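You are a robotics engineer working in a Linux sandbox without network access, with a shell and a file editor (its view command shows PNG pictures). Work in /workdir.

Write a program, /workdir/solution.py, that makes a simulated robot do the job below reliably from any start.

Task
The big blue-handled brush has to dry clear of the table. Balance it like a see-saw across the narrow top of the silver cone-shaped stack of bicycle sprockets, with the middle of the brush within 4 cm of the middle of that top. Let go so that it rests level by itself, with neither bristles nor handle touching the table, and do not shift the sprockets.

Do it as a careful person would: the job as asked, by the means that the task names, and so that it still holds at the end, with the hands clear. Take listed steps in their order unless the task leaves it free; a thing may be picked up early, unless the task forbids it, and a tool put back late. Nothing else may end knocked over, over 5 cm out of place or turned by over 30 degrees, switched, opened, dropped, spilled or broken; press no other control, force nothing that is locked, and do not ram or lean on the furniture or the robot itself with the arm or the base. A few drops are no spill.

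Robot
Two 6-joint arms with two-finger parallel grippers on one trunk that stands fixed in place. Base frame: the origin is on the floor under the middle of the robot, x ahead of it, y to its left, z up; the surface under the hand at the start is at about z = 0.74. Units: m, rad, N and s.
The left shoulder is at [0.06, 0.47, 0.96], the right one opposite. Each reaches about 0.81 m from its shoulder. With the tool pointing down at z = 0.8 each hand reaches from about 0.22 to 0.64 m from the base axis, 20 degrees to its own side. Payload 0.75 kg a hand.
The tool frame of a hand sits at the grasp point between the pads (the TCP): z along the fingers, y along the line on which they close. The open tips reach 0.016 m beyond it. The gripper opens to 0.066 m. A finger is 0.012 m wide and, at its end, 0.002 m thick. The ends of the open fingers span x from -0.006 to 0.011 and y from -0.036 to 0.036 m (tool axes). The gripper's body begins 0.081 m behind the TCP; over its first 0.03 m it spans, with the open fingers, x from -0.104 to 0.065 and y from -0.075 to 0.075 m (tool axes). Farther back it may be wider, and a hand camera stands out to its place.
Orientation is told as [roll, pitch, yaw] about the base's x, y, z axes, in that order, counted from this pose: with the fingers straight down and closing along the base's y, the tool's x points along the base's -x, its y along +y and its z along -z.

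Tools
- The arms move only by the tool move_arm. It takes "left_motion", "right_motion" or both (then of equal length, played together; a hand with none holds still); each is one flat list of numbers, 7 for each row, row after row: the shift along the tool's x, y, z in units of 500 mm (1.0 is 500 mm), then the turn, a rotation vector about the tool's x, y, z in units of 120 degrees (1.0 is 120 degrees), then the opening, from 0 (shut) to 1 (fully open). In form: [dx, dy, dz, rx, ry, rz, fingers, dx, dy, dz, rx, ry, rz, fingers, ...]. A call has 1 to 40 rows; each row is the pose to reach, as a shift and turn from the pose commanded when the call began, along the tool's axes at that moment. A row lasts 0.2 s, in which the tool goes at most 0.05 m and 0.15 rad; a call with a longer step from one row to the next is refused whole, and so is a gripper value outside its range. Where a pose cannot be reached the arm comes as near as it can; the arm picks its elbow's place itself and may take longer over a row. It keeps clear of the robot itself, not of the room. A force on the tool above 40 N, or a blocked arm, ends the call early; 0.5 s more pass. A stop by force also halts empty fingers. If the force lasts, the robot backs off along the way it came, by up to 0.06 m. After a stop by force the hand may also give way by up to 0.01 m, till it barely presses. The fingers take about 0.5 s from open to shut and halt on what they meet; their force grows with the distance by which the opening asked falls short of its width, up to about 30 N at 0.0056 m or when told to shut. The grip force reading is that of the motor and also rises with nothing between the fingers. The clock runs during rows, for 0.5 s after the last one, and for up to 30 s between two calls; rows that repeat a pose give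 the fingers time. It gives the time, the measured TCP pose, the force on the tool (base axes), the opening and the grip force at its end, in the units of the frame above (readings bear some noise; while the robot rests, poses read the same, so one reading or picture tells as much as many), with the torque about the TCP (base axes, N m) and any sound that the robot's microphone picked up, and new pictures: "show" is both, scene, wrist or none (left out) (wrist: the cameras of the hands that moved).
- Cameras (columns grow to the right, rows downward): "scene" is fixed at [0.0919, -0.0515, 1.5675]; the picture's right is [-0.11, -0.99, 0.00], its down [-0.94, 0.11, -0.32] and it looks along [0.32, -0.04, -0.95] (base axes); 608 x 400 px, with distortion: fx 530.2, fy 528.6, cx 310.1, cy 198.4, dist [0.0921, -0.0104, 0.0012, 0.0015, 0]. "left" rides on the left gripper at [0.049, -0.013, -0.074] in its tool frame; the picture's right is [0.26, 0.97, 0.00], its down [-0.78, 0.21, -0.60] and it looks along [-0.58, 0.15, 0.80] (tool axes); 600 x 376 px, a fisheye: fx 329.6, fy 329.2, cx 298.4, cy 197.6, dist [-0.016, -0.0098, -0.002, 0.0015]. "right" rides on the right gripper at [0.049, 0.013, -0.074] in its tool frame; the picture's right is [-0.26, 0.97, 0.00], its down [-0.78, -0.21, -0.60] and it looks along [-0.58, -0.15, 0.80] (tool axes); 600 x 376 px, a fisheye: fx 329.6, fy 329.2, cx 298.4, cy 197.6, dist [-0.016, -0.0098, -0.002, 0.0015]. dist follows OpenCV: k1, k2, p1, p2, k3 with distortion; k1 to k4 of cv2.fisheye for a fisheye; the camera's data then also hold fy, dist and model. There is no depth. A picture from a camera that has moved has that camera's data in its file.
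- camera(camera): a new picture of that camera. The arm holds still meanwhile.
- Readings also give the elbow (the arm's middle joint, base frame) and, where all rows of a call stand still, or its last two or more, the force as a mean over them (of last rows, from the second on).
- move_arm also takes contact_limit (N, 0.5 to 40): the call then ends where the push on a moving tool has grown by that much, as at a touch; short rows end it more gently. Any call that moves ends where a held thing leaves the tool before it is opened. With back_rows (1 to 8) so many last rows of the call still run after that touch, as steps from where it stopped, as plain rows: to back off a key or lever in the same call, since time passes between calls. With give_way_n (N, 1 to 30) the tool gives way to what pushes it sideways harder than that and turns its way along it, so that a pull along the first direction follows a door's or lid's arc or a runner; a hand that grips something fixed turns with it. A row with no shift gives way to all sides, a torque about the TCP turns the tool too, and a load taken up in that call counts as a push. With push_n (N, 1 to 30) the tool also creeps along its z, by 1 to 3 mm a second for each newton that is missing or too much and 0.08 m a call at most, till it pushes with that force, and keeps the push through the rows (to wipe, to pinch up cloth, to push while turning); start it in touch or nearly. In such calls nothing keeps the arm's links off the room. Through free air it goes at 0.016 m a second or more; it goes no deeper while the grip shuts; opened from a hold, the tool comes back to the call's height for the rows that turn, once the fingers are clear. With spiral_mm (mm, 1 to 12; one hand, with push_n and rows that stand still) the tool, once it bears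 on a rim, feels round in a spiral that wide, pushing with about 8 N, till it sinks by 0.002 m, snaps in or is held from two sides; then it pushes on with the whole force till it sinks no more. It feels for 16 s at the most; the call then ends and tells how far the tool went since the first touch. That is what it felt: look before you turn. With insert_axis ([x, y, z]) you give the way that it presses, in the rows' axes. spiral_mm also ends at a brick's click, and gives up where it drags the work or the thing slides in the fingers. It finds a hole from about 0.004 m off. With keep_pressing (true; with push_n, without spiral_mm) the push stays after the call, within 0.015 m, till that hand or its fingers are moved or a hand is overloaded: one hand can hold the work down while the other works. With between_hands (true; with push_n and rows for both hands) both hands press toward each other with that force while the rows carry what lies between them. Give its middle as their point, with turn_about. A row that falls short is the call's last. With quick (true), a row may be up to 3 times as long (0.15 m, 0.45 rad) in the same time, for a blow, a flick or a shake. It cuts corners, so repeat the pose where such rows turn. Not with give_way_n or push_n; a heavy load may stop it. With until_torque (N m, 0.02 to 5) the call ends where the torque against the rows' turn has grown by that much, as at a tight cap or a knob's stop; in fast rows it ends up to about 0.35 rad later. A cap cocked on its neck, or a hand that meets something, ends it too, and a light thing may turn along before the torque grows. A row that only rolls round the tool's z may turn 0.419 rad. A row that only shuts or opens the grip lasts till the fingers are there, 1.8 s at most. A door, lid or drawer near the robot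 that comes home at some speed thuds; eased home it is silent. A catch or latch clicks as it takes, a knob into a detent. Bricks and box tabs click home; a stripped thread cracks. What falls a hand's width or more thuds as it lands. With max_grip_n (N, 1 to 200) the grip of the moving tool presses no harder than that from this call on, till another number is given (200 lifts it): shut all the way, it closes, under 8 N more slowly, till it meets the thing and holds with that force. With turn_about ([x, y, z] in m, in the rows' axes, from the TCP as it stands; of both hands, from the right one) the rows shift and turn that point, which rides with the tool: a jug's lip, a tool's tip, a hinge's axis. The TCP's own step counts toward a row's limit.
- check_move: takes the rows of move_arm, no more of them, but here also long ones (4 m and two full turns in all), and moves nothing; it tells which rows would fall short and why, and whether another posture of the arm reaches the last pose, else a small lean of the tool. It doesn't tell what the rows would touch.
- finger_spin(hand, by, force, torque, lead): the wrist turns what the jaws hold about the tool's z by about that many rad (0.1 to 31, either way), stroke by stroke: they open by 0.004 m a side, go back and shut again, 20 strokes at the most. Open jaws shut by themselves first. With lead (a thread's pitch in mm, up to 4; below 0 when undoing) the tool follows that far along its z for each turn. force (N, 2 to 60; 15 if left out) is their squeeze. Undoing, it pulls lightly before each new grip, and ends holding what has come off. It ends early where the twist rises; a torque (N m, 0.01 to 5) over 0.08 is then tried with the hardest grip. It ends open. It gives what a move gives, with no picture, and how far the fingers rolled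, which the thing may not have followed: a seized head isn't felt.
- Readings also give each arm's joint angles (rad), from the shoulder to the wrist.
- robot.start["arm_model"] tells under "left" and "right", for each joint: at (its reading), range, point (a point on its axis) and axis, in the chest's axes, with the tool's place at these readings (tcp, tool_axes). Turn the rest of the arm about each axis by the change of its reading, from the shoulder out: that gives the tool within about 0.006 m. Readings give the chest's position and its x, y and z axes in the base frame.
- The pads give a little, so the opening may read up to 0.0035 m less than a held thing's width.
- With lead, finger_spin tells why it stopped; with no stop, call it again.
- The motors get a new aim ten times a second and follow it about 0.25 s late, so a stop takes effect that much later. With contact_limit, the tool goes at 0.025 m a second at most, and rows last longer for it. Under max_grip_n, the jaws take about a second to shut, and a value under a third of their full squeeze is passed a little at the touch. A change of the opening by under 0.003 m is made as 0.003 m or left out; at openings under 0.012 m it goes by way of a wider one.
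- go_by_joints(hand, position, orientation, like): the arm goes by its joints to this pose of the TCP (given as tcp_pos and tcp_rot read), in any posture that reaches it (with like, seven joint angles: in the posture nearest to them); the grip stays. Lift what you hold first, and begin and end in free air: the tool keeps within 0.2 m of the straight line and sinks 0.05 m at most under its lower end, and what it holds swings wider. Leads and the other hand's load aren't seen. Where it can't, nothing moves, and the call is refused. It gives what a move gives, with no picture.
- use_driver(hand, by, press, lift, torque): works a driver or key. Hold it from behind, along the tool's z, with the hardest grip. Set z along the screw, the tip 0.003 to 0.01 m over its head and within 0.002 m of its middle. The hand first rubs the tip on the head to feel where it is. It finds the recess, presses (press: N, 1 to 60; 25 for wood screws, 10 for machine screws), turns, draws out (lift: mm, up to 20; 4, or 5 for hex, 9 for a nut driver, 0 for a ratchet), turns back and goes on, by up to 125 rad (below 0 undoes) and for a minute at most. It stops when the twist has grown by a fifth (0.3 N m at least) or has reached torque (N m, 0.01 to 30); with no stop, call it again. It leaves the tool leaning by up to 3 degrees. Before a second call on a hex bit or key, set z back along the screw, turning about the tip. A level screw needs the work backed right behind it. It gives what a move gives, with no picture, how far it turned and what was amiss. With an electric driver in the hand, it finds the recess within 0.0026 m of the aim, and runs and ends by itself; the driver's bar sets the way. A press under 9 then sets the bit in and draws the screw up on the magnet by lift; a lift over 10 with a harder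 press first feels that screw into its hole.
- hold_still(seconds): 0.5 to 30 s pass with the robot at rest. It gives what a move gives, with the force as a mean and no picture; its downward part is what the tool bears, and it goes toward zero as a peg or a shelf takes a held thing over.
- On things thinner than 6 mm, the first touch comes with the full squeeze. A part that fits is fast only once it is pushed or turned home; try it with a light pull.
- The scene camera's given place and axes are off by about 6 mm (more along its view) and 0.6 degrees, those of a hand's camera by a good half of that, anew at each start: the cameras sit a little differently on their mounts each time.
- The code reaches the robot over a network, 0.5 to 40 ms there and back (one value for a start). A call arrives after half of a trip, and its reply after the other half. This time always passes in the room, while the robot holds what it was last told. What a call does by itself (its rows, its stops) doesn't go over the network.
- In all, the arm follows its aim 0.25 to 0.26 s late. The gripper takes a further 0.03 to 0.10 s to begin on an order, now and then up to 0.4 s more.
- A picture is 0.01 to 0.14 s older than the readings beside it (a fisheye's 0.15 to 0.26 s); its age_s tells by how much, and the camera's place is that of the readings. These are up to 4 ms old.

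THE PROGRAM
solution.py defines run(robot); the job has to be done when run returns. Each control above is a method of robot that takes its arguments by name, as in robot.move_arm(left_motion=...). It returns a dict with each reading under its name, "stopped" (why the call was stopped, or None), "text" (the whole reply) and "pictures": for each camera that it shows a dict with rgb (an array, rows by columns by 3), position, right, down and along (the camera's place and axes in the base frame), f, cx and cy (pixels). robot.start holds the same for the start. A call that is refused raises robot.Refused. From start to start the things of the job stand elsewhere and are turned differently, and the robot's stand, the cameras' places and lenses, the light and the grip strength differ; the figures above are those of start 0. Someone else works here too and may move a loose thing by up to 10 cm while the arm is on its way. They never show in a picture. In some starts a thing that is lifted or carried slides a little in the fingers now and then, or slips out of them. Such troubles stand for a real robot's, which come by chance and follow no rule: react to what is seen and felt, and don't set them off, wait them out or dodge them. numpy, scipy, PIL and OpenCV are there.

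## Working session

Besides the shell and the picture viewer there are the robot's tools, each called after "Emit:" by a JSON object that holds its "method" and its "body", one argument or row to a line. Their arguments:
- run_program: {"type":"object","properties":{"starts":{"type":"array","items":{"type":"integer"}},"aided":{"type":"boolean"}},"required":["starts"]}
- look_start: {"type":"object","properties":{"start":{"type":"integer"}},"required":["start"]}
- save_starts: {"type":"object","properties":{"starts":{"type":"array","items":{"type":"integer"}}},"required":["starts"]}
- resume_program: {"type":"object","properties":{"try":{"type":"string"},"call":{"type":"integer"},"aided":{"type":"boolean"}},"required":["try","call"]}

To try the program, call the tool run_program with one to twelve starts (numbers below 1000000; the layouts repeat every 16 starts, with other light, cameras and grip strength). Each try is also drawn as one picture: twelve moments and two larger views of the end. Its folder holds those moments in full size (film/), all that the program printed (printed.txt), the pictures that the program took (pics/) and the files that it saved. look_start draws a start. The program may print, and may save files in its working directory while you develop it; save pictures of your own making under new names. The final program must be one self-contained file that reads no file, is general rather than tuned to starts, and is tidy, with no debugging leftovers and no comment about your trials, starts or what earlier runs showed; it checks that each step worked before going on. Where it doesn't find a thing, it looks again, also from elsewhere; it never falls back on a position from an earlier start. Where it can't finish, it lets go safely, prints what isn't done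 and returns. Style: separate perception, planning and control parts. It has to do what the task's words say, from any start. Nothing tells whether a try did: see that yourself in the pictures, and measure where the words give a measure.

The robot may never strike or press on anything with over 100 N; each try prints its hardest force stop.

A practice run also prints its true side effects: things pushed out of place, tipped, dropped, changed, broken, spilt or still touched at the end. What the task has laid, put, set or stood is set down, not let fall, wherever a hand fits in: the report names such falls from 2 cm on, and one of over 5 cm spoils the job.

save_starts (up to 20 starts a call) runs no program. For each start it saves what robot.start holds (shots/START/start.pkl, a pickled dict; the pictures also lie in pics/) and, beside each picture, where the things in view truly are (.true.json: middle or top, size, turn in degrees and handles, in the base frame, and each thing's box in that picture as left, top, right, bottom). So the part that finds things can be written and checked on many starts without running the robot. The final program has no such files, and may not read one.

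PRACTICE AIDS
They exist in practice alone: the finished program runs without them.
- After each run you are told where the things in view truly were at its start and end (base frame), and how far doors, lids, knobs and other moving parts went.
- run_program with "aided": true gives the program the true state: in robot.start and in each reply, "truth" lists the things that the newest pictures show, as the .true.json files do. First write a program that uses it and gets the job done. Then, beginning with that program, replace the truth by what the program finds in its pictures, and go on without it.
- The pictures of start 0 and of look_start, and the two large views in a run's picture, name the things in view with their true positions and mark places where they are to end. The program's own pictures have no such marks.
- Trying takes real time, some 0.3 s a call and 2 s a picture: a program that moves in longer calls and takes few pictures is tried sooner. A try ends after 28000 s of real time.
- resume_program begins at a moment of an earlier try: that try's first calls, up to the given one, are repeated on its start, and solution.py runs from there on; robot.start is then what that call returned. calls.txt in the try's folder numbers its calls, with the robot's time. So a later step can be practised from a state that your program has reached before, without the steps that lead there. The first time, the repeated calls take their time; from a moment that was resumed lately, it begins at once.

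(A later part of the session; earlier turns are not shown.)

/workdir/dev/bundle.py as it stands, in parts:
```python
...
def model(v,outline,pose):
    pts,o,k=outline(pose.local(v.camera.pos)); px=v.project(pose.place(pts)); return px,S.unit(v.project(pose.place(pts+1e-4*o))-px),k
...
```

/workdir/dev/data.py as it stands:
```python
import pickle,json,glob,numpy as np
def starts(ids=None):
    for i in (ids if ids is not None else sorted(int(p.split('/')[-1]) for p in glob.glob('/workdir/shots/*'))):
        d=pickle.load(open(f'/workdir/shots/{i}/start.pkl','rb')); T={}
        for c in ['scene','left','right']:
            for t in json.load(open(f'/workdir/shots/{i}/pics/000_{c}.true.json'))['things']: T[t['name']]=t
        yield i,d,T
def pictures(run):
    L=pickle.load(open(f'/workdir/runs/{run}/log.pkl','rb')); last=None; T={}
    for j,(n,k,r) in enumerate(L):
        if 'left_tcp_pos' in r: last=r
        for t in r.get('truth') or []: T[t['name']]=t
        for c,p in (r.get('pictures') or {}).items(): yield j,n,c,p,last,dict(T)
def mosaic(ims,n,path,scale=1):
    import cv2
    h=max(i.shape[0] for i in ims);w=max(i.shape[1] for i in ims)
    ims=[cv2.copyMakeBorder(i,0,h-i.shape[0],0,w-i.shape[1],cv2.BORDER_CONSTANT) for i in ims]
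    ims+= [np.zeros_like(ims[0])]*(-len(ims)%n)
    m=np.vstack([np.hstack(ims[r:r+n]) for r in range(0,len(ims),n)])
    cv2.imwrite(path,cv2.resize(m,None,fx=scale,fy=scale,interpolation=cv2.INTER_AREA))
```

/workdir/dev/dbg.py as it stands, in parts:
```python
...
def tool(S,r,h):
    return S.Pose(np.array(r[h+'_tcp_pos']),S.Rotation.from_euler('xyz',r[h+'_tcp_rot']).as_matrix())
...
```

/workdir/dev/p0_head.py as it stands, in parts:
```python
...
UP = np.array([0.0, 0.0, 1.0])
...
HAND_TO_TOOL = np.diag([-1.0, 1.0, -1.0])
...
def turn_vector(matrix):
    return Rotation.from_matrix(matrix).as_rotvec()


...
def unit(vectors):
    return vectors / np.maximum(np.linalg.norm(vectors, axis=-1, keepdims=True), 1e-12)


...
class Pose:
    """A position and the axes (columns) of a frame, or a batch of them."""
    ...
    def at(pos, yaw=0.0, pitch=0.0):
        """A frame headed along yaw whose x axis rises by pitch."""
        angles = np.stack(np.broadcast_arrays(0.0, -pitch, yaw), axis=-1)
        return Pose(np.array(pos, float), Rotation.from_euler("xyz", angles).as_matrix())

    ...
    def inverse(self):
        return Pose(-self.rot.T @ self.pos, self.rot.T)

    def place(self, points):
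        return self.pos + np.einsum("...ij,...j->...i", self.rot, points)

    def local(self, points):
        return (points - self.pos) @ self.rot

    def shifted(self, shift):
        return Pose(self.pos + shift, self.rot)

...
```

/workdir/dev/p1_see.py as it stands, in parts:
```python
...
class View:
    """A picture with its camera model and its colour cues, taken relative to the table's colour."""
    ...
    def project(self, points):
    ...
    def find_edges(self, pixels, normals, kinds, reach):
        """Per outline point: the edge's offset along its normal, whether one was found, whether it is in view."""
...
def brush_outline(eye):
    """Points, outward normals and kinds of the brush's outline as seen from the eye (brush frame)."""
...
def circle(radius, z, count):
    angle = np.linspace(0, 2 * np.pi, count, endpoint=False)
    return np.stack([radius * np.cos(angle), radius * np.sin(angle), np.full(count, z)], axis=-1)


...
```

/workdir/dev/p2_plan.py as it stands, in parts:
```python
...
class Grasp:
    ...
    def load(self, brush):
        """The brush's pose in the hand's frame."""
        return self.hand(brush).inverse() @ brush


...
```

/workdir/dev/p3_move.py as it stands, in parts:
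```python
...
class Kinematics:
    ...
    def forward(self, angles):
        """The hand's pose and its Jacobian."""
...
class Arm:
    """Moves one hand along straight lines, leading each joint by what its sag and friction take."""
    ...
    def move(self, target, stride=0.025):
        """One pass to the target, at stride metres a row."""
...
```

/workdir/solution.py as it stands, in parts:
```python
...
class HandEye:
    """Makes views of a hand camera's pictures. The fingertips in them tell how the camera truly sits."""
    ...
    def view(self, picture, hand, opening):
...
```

View /workdir/pics/m.png

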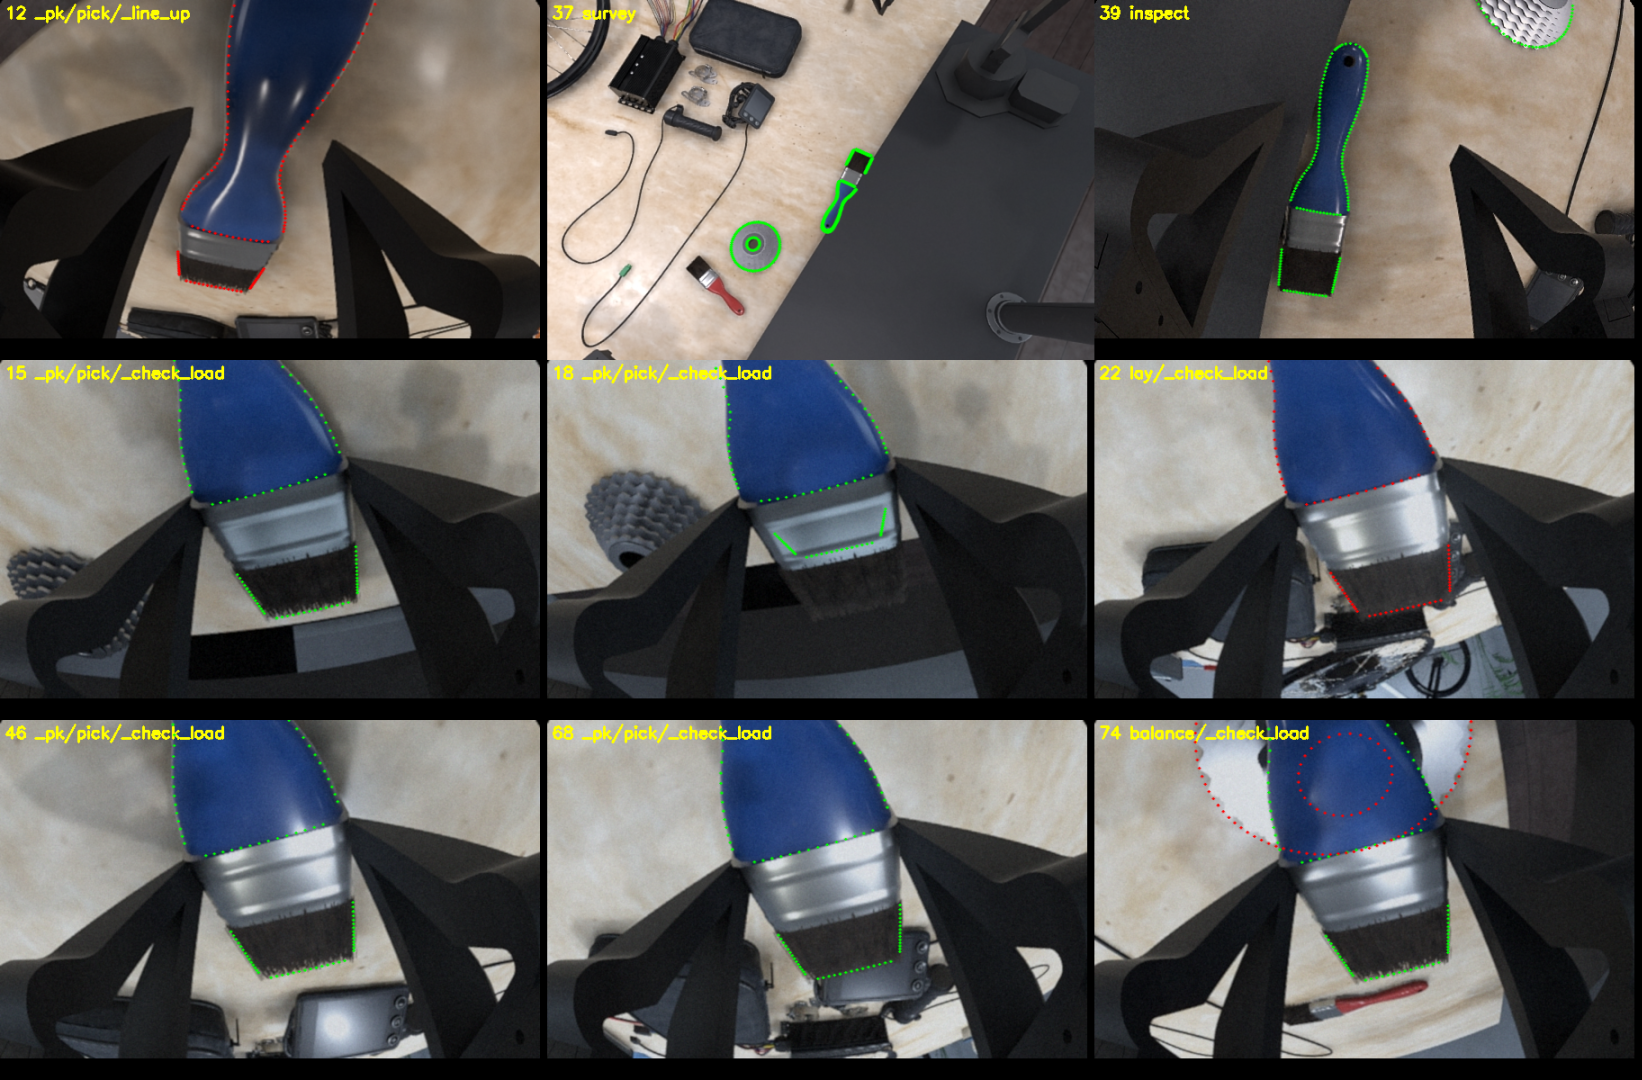

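```bash
cd /workdir/dev; cat > v4.py <<'E'
from data import *; from dbg import *; import sys
S=load(); ims=[]
def get(run,call):
    L=pickle.load(open(f'/workdir/runs/{run}/log.pkl','rb')); c=0; eyes={s:S.HandEye() for s in('left','right')}
    for j,(n,k,r) in enumerate(L[1:],1):
        if n.startswith('note'): continue
        c+=1
        for cam,p in (r.get('pictures') or {}).items():
            v=S.View(p) if cam=='scene' else eyes[cam].view(p,tool(S,r,cam),r[cam+'_gripper_width'])
            if c==call: return v,p,S.Pose(*L[j+1][1]['fit'][:2])
if __name__=='__main__':
  for a in sys.argv[1:]:
    v,p,s=get(a.split(':')[0],int(a.split(':')[1]))
    pts,o,k=S.brush_outline(s.local(v.camera.pos)); px=v.project(s.place(pts)); n=S.unit(v.project(s.place(pts+1e-4*o))-px)
    off,ok,iv=v.find_edges(px,n,k,10)
    for im in (cv2.cvtColor(p['rgb'],cv2.COLOR_RGB2BGR).copy(),cv2.cvtColor((np.clip(v.tint*150+50,0,200)+55*v.blue).astype(np.uint8),cv2.COLOR_GRAY2BGR)):
        for u,g,i in zip(px+off[:,None]*n,ok,iv):
            if i: cv2.circle(im,(int(u[0]),int(u[1])),1,(0,255,0) if g else (0,0,255),-1)
        ims.append(im)
  mosaic(ims,2,'/workdir/pics/m.png',1.2)
E
python3 v4.py 009_start23:12 009_start2:68
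cat > e7.py <<'E'
def run(robot):
    arms=[Arm(robot,s) for s in ('left','right')]
    for a in arms: a.move(Pose.at([0.33,np.sign(a.shoulder[1])*0.47,0.93]),0.035)
    a=arms[0]; first=True
    for y in (-0.05,0.12,0.25):
      for yaw in (0,-45,-90,-135,-180,45):
        out=[]
        for tilt in (-0.26,0,0.26):
            a0=Pose.at([0.3,y,0.76],np.radians(yaw),tilt); cur=a.model.forward(a.aim)[0]
            ps=[a0.shifted(0.1*UP),a0]+[a0.shifted([-0.01*i,0,0]) for i in range(1,25)]
            rows=[]
            for p in ps:
                st=cur.inverse()@p; rows+=[*HAND_TO_TOOL@st.pos/0.5,*HAND_TO_TOOL@turn_vector(st.rot)/np.radians(120),1]
            r=robot.check_move(left_motion=[float(x) for x in rows])
            if first: print(r); first=False
            import re
            m=re.findall(r'row (\d+): ([^;]*)',r['text']); m=[x for x in m if int(x[0])>1]
            out.append((round(0.3-0.01*(int(m[0][0])-2),2),m[0][1][-12:]) if m else None)
        print(y,yaw,out)
E
cat p0_head.py p1_see.py p2_plan.py p3_move.py e7.py > ../solution.py
```

```text
(no output)
```

View /workdir/pics/m.png

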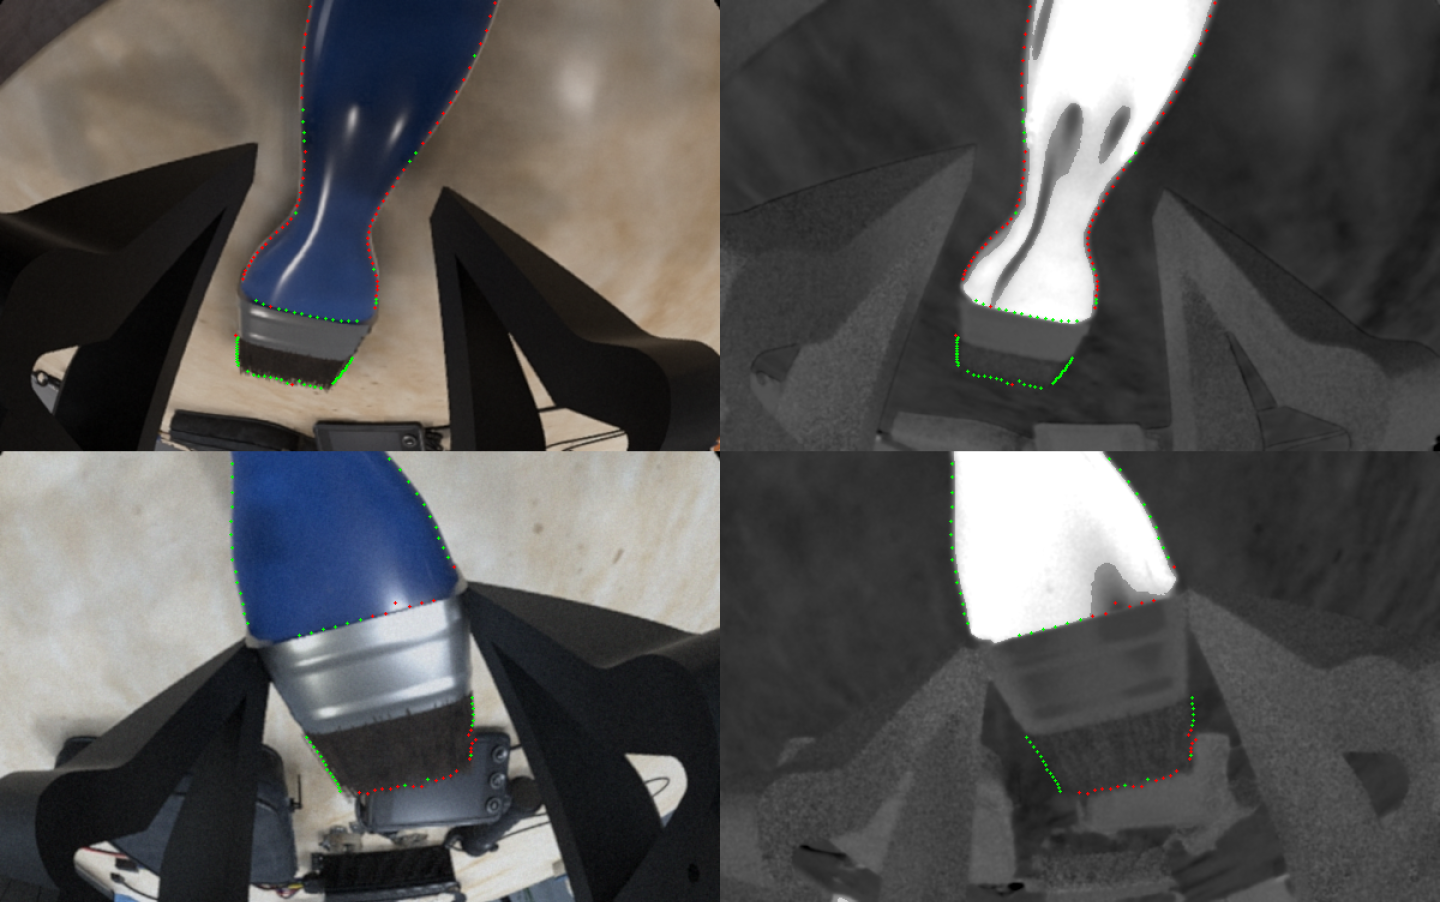

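Emit:
{"method": "run_program", "body": {
  "starts": [13],
  "aided": true
}}

```text
start 13: the program ran to its end; ended at 5 s after 56 calls; force stops 0; side effects: none; picture: runs/010_start13/film.png
truly, at the start (base frame, m): degreasing brush middle [0.31, -0.193, 0.748], turned -117.0 degrees; freewheel middle [0.31, 0.151, 0.757], turned 28.0 degrees; freewheel sprockets middle [0.31, 0.151, 0.752], turned to 0.0 degrees (shut 0.0, open 360.0); zip slider middle [0.558, -0.237, 0.765], slid to 0.0 (shut 0.0, open 0.197); grease brush middle [0.33, 0.27, 0.746], turned -10.0 degrees; handlebar display middle [0.533, -0.131, 0.767], turned -90.0 degrees; plus key middle [0.516, -0.104, 0.785], slid to -0.0 (shut 0.0, open 0.002); power key middle [0.503, -0.106, 0.771], slid to -0.0 (shut 0.0, open 0.002); minus key middle [0.49, -0.108, 0.757], slid to -0.0 (shut 0.0, open 0.002); case lid middle [0.668, -0.312, 0.78], turned to -0.0 degrees (shut 0.0, open 170.0); display lead middle [0.523, -0.011, 0.752]; zip case middle [0.668, -0.312, 0.754], turned -78.0 degrees; display plug middle [0.525, 0.346, 0.744], turned 180.0 degrees; hose clamp middle [0.699, -0.161, 0.75], turned -90.0 degrees; axle plate middle [0.701, -0.167, 0.742], turned -90.0 degrees; hose clamp middle [0.669, -0.096, 0.75], turned -90.0 degrees
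truly, at the end (base frame, m): degreasing brush middle [0.31, -0.193, 0.748], turned -117.0 degrees; freewheel middle [0.31, 0.151, 0.757], turned 28.0 degrees; grease brush middle [0.33, 0.27, 0.746], turned -10.0 degrees; display plug middle [0.525, 0.346, 0.744], turned 180.0 degrees; zip slider middle [0.558, -0.237, 0.765], slid to 0.0 (shut 0.0, open 0.197); freewheel sprockets middle [0.31, 0.151, 0.752], turned to 0.0 degrees (shut 0.0, open 360.0); case lid middle [0.668, -0.312, 0.78], turned to -0.0 degrees (shut 0.0, open 170.0); handlebar display middle [0.533, -0.131, 0.767], turned -90.0 degrees; zip case middle [0.668, -0.312, 0.754], turned -78.0 degrees; cut-off brake middle [0.568, -0.758, 0.756], turned -90.0 degrees; minus key middle [0.49, -0.108, 0.757], slid to -0.0 (shut 0.0, open 0.002); power key middle [0.503, -0.106, 0.771], slid to -0.0 (shut 0.0, open 0.002); plus key middle [0.516, -0.104, 0.785], slid to -0.0 (shut 0.0, open 0.002)
truly, parts that move: freewheel sprockets turns from 0 (shut) to 360 (open) degrees: 0 at the start, 0 to 0 on the way, 0 at the end; zip slider slides from 0 (shut) to 197 (open) mm: 0 at the start, 0 to 0 on the way, 0 at the end; plus key slides from 0 (shut) to 2 (open) mm: -0 at the start, -0 to -0 on the way, -0 at the end; power key slides from 0 (shut) to 2 (open) mm: -0 at the start, -0 to -0 on the way, -0 at the end; minus key slides from 0 (shut) to 2 (open) mm: -0 at the start, -0 to -0 on the way, -0 at the end; case lid turns from 0 (shut) to 170 (open) degrees: -0 at the start, -0 to -0 on the way, -0 at the end
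: [0.687, -0.401, 0.769], 'now': -0.0, 'shut_open': [0.0, 170.0]}, {'name': 'handlebar display', 'centre': [0.533, -0.131, 0.767], 'size': [0.138, 0.106, 0.055], 'yaw': -90.0, 'tilt': 1, 'foot_top_z': [0.739, 0.796]}, {'name': 'zip case', 'centre': [0.668, -0.312, 0.754], 'size': [0.179, 0.279, 0.028], 'yaw': -78.0, 'tilt': 0, 'foot_top_z': [0.74, 0.768]}, {'name': 'cut-off brake', 'centre': [0.568, -0.758, 0.756], 'size': [0.068, 0.084, 0.032], 'yaw': -90.0, 'tilt': 0, 'foot_top_z': [0.74, 0.772]}, {'name': 'minus key', 'centre': [0.49, -0.108, 0.757], 'handles': [[0.489, -0.108, 0.759]], 'moves': 'slides', 'axis': [0.72, 0.1, -0.69], 'now': -0.0, 'shut_open': [0.0, 0.002]}, {'name': 'power key', 'centre': [0.503, -0.106, 0.771], 'handles': [[0.502, -0.106, 0.772]], 'moves': 'slides', 'axis': [0.72, 0.1, -0.69], 'now': -0.0, 'shut_open': [0.0, 0.002]}, {'name': 'plus key', 'centre': [0.516, -0.104, 0.785], 'handles': [[0.515, -0.104, 0.786]], 'moves': 'slides', 'axis': [0.72, 0.1, -0.69], 'now': -0.0, 'shut_open': [0.0, 0.002]}], 'pictures': {}}
-0.05 0 [(0.19, "robot's body"), (0.23, "robot's body"), (0.26, "robot's body")]
-0.05 -45 [None, (0.24, "robot's body"), (0.25, "robot's body")]
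-0.05 -90 [None, (0.25, "robot's body"), (0.25, "robot's body")]
-0.05 -135 [(0.28, "robot's body"), (0.24, "robot's body"), (0.22, "robot's body")]
-0.05 -180 [(0.3, "robot's body"), (0.2, "robot's body"), (0.19, "robot's body")]
-0.05 45 [(0.22, "robot's body"), (0.24, "robot's body"), (0.25, "robot's body")]
0.12 0 [(0.19, "robot's body"), (0.23, "robot's body"), (0.26, "robot's body")]
0.12 -45 [(0.22, "robot's body"), (0.24, "robot's body"), (0.25, "robot's body")]
0.12 -90 [(0.25, "robot's body"), (0.25, "robot's body"), (0.25, "robot's body")]
0.12 -135 [(0.28, "robot's body"), (0.24, "robot's body"), (0.22, "robot's body")]
0.12 -180 [(0.3, "robot's body"), (0.2, "robot's body"), (0.19, "robot's body")]
0.12 45 [(0.22, "robot's body"), (0.23, "robot's body"), (0.25, "robot's body")]
0.25 0 [(0.19, "robot's body"), (0.23, "robot's body"), (0.26, "robot's body")]
0.25 -45 [(0.22, "robot's body"), (0.24, "robot's body"), (0.25, "robot's body")]
0.25 -90 [(0.25, "robot's body"), (0.25, "robot's body"), (0.25, "robot's body")]
0.25 -135 [(0.28, "robot's body"), (0.24, "robot's body"), (0.22, "robot's body")]
0.25 -180 [(0.3, "robot's body"), (0.2, "robot's body"), (0.19, "robot's body")]
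0.25 45 [(0.22, "robot's body"), (0.24, "robot's body"), (0.25, "robot's body")]
```

```bash
cd /workdir/dev; cat build.sh; wc -l p*.py; cat p0_head.py p1_see.py
```

```text
cd /workdir/dev; cat p0_head.py p1_see.py p1b_find.py p2_plan.py p3_move.py p4_job.py $@ > ../solution.py; python3 -c "import sys; sys.path.insert(0,'..'); sys.dont_write_bytecode=True; import solution"
  107 p0_head.py
  192 p1_see.py
  108 p1b_find.py
  174 p2_plan.py
  139 p3_move.py
  215 p4_job.py
   27 proxy.py
  962 total
"""Balance the big blue brush across the top of the sprocket stack.

Perception fits outlines of the brush, the stack and the fingertips to camera pictures.
Planning picks a hand, a grasp and, if no hand reaches both things, a spot for changing hands.
Control moves the soft arms precisely, and the job ties the steps together and checks each one.
"""
from dataclasses import dataclass
from functools import partial
from itertools import product

import cv2
import numpy as np
from scipy.interpolate import PchipInterpolator
from scipy.ndimage import distance_transform_edt
from scipy.spatial.transform import Rotation

# ======================================================================================
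# Geometry
# ======================================================================================

TABLE_Z = 0.74
UP = np.array([0.0, 0.0, 1.0])

# Brush frame: origin in its middle, x toward the bristles, z up when it lies flat.
BRUSH_HALF_THICKNESS = 0.0085
BALANCE_X = 0.006
HANDLE_X = (-0.110, -0.107, -0.100, -0.088, -0.075, -0.060, -0.045, -0.033, -0.020, -0.008, 0.005, 0.018)
HANDLE_HALF_WIDTH = (0.0005, 0.0076, 0.0125, 0.0144, 0.0148, 0.0132, 0.0108, 0.0095, 0.0114, 0.0167, 0.0211, 0.0237)
HANDLE_HALF_THICKNESS = 0.0065
HANDLE_MIDDLE_X = -0.041
FERRULE_X = 0.0166
FERRULE_TOP = 0.0064
BRISTLE_X = (0.058, 0.1088)
BRISTLE_HALF_WIDTH = 0.0256
BRISTLE_TOP = 0.0022

# Stack frame: origin in the middle of its flat top.
STACK_HEIGHT = 0.034
STACK_RADIUS = 0.0565
STACK_RIM_DEPTH = 0.0295
TOP_RADIUS = 0.0245
BORE_RADIUS = 0.0144

# Hand frame: origin at the TCP, x ahead (away from the hand's camera), z up the fingers toward the wrist.
HAND_TO_TOOL = np.diag([-1.0, 1.0, -1.0])
FULL_OPENING = 0.066
TIP_LENGTH = 0.016
WRIST_LENGTH = 0.2
# A finger's edge as its camera sees it, with y counted outward from the pad.
FINGER_EDGE = np.array([[0.011, 0.0018, 0.02], [-0.0016, -0.0012, -0.016],
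                        [-0.0081, 0.0007, -0.016], [-0.0154, 0.0161, 0.02]])


def turn(vector):
    """Rotation matrix of a rotation vector."""
    return cv2.Rodrigues(np.asarray(vector, float))[0]


def turn_vector(matrix):
    return Rotation.from_matrix(matrix).as_rotvec()


def wrap(angle):
    return (angle + np.pi) % (2 * np.pi) - np.pi


def unit(vectors):
    return vectors / np.maximum(np.linalg.norm(vectors, axis=-1, keepdims=True), 1e-12)


@dataclass
class Pose:
    """A position and the axes (columns) of a frame, or a batch of them."""
    pos: np.ndarray
    rot: np.ndarray

    @staticmethod
    def at(pos, yaw=0.0, pitch=0.0):
        """A frame headed along yaw whose x axis rises by pitch."""
        angles = np.stack(np.broadcast_arrays(0.0, -pitch, yaw), axis=-1)
        return Pose(np.array(pos, float), Rotation.from_euler("xyz", angles).as_matrix())

    def __matmul__(self, other):
        return Pose(self.place(other.pos), self.rot @ other.rot)

    def __getitem__(self, index):
        return Pose(self.pos[index], self.rot[index])

    def inverse(self):
        return Pose(-self.rot.T @ self.pos, self.rot.T)

    def place(self, points):
        return self.pos + np.einsum("...ij,...j->...i", self.rot, points)

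    def local(self, points):
        return (points - self.pos) @ self.rot

    def shifted(self, shift):
        return Pose(self.pos + shift, self.rot)

    @property
    def yaw(self):
        return np.arctan2(self.rot[..., 1, 0], self.rot[..., 0, 0])

    @property
    def pitch(self):
        return np.arcsin(np.clip(self.rot[..., 2, 0], -1, 1))

# ======================================================================================
# Perception
# ======================================================================================

BLUE, DARK, STEEL = range(3)  # what lies on the inner side of an outline
FLAT = [(0.009, 0.0)]  # postures of the brush: its handle's height over the table, and its pitch
PROPPED = [(0.041, 0.0), (0.024, 0.3), (0.05, -0.3)]
CELL = 0.002
GRID = np.stack(np.meshgrid(np.arange(0.1, 0.7, CELL), np.arange(-0.55, 0.55, CELL), 0.0, indexing="ij"), axis=-1)[:, :, 0]


def sample(image, pixels, outside=0.0):
    """The image's values at an array of (column, row) positions."""
    flat = np.asarray(pixels, np.float32).reshape(-1, pixels.shape[-2], 2)
    values = cv2.remap(image, flat, None, cv2.INTER_LINEAR, borderValue=outside)
    return values.reshape(pixels.shape[:-1])


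class View:
    """A picture with its camera model and its colour cues, taken relative to the table's colour."""

    def __init__(self, picture):
        axes = np.array([picture["right"], picture["down"], picture["along"]]).T
        self.camera = Pose(np.array(picture["position"], float), Rotation.from_matrix(axes).as_matrix())
        self.focal = np.array([picture["f"], picture.get("fy", picture["f"])])
        self.centre = np.array([picture["cx"], picture["cy"]])
        self.dist = np.array(picture.get("dist", np.zeros(5)))
        self.fisheye = picture.get("model") == "fisheye"

        rgb = cv2.GaussianBlur(picture["rgb"].astype(np.float32), (0, 0), 0.8) + 10
        light = rgb.mean(axis=2)
        table = np.median(rgb[light > 0.6 * np.percentile(light, 92)], axis=0)
        red, green, blue = np.moveaxis(rgb / table, 2, 0)
        self.light = light / table.mean()
        self.tint = np.log(blue / red)
        self.blue = ((self.tint > 0.65) & (blue > 1.35 * green)).astype(np.float32)
        disc = cv2.getStructuringElement(cv2.MORPH_ELLIPSE, (9, 9) if self.fisheye else (5, 5))
        without_cables = cv2.morphologyEx(self.light, cv2.MORPH_CLOSE, disc)
        self.cues = {BLUE: blue - red, DARK: -without_cables, STEEL: np.clip(self.tint, -0.15, 0.3)}
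        self.visible = np.ones_like(light)

    def project(self, points):
        local, k = self.camera.local(points), self.dist
        if self.fisheye:
            radius = np.maximum(np.hypot(local[..., 0], local[..., 1]), 1e-9)
            angle = np.minimum(np.arctan2(radius, local[..., 2]), 1.5)
            bent = angle * np.polyval([*k[3::-1], 1], angle ** 2)
            plane = local[..., :2] * (bent / radius)[..., None]
        else:
            x, y = np.moveaxis(np.clip(local[..., :2] / np.maximum(local[..., 2:], 1e-3), -1.5, 1.5), -1, 0)
            r2 = x * x + y * y
            gain = np.polyval([k[4], k[1], k[0], 1], r2)
            plane = np.stack([x * gain + 2 * k[2] * x * y + k[3] * (r2 + 2 * x * x),
                              y * gain + 2 * k[3] * x * y + k[2] * (r2 + 2 * y * y)], axis=-1)
        return plane * self.focal + self.centre

    def from_above(self, image, z):
        """The image as it falls on the cells of GRID, raised to height z."""
        return sample(image * self.visible, self.project(GRID + z * UP))

    def hide(self, points, margin):
        """Marks the convex patch over these points, widened by margin pixels, as not to be trusted."""
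        hull = cv2.convexHull(np.round(self.project(points)).astype(np.int32))
        cv2.fillConvexPoly(self.visible, hull, 0.0)
        cv2.polylines(self.visible, [hull], True, 0.0, 2 * margin)

    def hide_brush(self, brush):
        for start, end, width in ((HANDLE_X[0], -0.025, 0.015), (-0.025, BRISTLE_X[1], BRISTLE_HALF_WIDTH)):
            self.hide(brush.place(list(product((start, end), (-width, width), (-0.007, 0.007)))), 2)

    def find_edges(self, pixels, normals, kinds, reach):
        """Per outline point: the edge's offset along its normal, whether one was found, whether it is in view."""
        steps = np.arange(-reach - 4, reach + 4.1, 0.5)
        lines = pixels[:, None] + steps[:, None] * normals[:, None]
        profiles = np.zeros(lines.shape[:2], np.float32)
        for kind in np.unique(kinds):
            profiles[kinds == kind] = sample(self.cues[kind], lines[kinds == kind])
        drop = cv2.filter2D(profiles, -1, np.array([[1, 2, 3, 3, 2, 0, -2, -3, -3, -2, -1]]) / 11.0)
        clear = cv2.erode(sample(self.visible, lines), np.ones((1, 11))) > 0.99
        peaks = clear & (drop == cv2.dilate(drop, np.ones((1, 3)))) & (np.abs(steps) <= reach)
        score = drop * peaks * np.exp(-0.5 * (steps / (1.2 * reach)) ** 2)
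        best = np.clip(score.argmax(axis=1), 1, len(steps) - 2)
        before, peak, after = (drop[np.arange(len(best)), best + i] for i in (-1, 0, 1))
        offsets = steps[best] + 0.25 * np.clip((before - after) / np.minimum(before - 2 * peak + after, -1e-6), -1, 1)

        sides = pixels[:, None] + (offsets[:, None] + [-3.0, 3.0])[..., None] * normals[:, None]
        blue, light, tint = (sample(image, sides).T for image in (self.blue, self.light, self.tint))
        matches = np.choose(kinds, [(blue[0] > 0.5) & (blue[1] < 0.5),
                                    (light[0] < 0.65) & (light[0] < 0.7 * light[1]) & (blue.max(axis=0) < 0.5),
                                    (tint[0] > tint[1] + 0.05) & (tint[0] < 0.5) & (light[1] > 0.4)])
        return offsets, matches & (score.max(axis=1) > 0.02), clear[:, len(steps) // 2]


def crease(points, kind, eye):
    """Outline along a sharp edge whose points, seen from the eye, run counter-clockwise round the thing."""
    normals = np.cross(np.gradient(points, axis=0), eye - points)
    return points, unit(normals), np.full(len(points), kind)


def join(*parts):
    return tuple(np.concatenate(column) for column in zip(*parts))


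def handle_surface():
    """Points and normals of the brush handle, as rings along its length."""
    x = np.r_[np.linspace(-0.1095, -0.103, 7), np.linspace(-0.1, FERRULE_X - 0.003, 44)][:, None]
    angle = np.linspace(-np.pi / 2, 1.5 * np.pi, 120, endpoint=False)
    width = PchipInterpolator(HANDLE_X, HANDLE_HALF_WIDTH)(x)
    thickness = np.minimum(HANDLE_HALF_THICKNESS, 0.55 * width + 0.001)
    points = np.stack(np.broadcast_arrays(x, width * np.cos(angle), thickness * np.sin(angle)), axis=-1)
    return points, unit(np.cross(np.gradient(points, axis=1), np.gradient(points, axis=0)))


HANDLE_SURFACE = handle_surface()


def brush_outline(eye):
    """Points, outward normals and kinds of the brush's outline as seen from the eye (brush frame)."""
    points, normals = HANDLE_SURFACE
    facing = np.sum(normals * (eye - points), axis=-1) > 0
    grazing = facing != np.roll(facing, 1, axis=1)
    handle = points[grazing], normals[grazing], np.full(grazing.sum(), BLUE)

    span = np.linspace(-1, 1, 14)[:, None]
    collar = [FERRULE_X, 0, FERRULE_TOP] + span * [0, 0.017, 0] - span ** 2 * [0, 0, 0.0012]
    tips = [BRISTLE_X[1], 0, BRISTLE_TOP] + span * [0, 0.02, 0]
    flanks = [[np.mean(BRISTLE_X), side * BRISTLE_HALF_WIDTH, 0] + span * [-side * 0.021, 0, 0] for side in (1, -1)]
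    return join(handle, crease(collar, BLUE, eye), *(crease(edge, DARK, eye) for edge in (tips, *flanks)))


def circle(radius, z, count):
    angle = np.linspace(0, 2 * np.pi, count, endpoint=False)
    return np.stack([radius * np.cos(angle), radius * np.sin(angle), np.full(count, z)], axis=-1)


def stack_outline(eye):
    """The bore's rim and that part of the largest sprocket which the cone does not hide."""
    rim = circle(STACK_RADIUS, -STACK_RIM_DEPTH, 90)
    slope = unit(rim * [1, 1, 0]) * STACK_RIM_DEPTH + UP * (STACK_RADIUS - TOP_RADIUS)
    shown = np.sum(unit(slope) * unit(eye - rim), axis=1) > 0.05
    return join([column[shown] for column in crease(rim, STEEL, eye)], crease(circle(BORE_RADIUS, 0, 30), DARK, eye))


def finger_edge(side, opening):
    return (FINGER_EDGE + [0, opening / 2, 0]) * [1, side, 1]


def fingertip_outline(opening, eye):
    """The inner and outer edges of both fingers near their tips (hand frame)."""
    parts = []
    for side in (1, -1):
        inner_base, inner_tip, outer_tip, outer_base = finger_edge(side, opening)
        for start, end in ((inner_base, inner_tip), (outer_tip, outer_base)):
            parts.append(crease(np.linspace(start, end, 18)[1:-1][::-side], DARK, eye))
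    return join(*parts)


@dataclass
class Fit:
    """A fitted pose, the share of the outline in view that it explains, and how many points those are."""
    pose: Pose
    support: float
    count: int


def fit_outline(view, outline, guess, spread, reaches, noise=0.0004):
    """Moves the guess, within its spread (m and rad along its own axes), till its outline lies on edges."""
    def posed(change):
        return guess @ Pose(change[:3], turn(change[3:]))

    change, prior = np.zeros(6), np.diag(1 / np.square(spread))
    for reach in reaches:
        pose = posed(change)
        points, outward, kinds = outline(pose.local(view.camera.pos))
        pixels = view.project(pose.place(points))
        normals = unit(view.project(pose.place(points + 1e-4 * outward)) - pixels)
        scale = view.focal[0] / np.linalg.norm(pose.pos - view.camera.pos)
        reach_px = max(3, round(reach * scale))
        offsets, found, in_view = view.find_edges(pixels, normals, kinds, reach_px)
        slopes = np.stack([np.sum((view.project(posed(change + step).place(points)) - pixels) * normals, axis=1)
                           for step in 1e-4 * np.eye(6)], axis=1) / 1e-4
        sigma = 0.5 + noise * scale
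        step, misfit = np.zeros(6), offsets
        for tolerance in np.geomspace(reach_px, max(sigma, reach_px / 5), 5):
            weighted = slopes.T * found / (1 + (misfit / tolerance) ** 2) ** 2 / (2 * sigma) ** 2
            step = np.linalg.solve(weighted @ slopes + prior, weighted @ offsets - prior @ change)
            misfit = offsets - slopes @ step
        change = change + step
    agree = found & (np.abs(misfit) < 2 * sigma)
    return Fit(posed(change), agree.sum() / max(in_view.sum(), agree.sum(), 1), int(agree.sum()))
```

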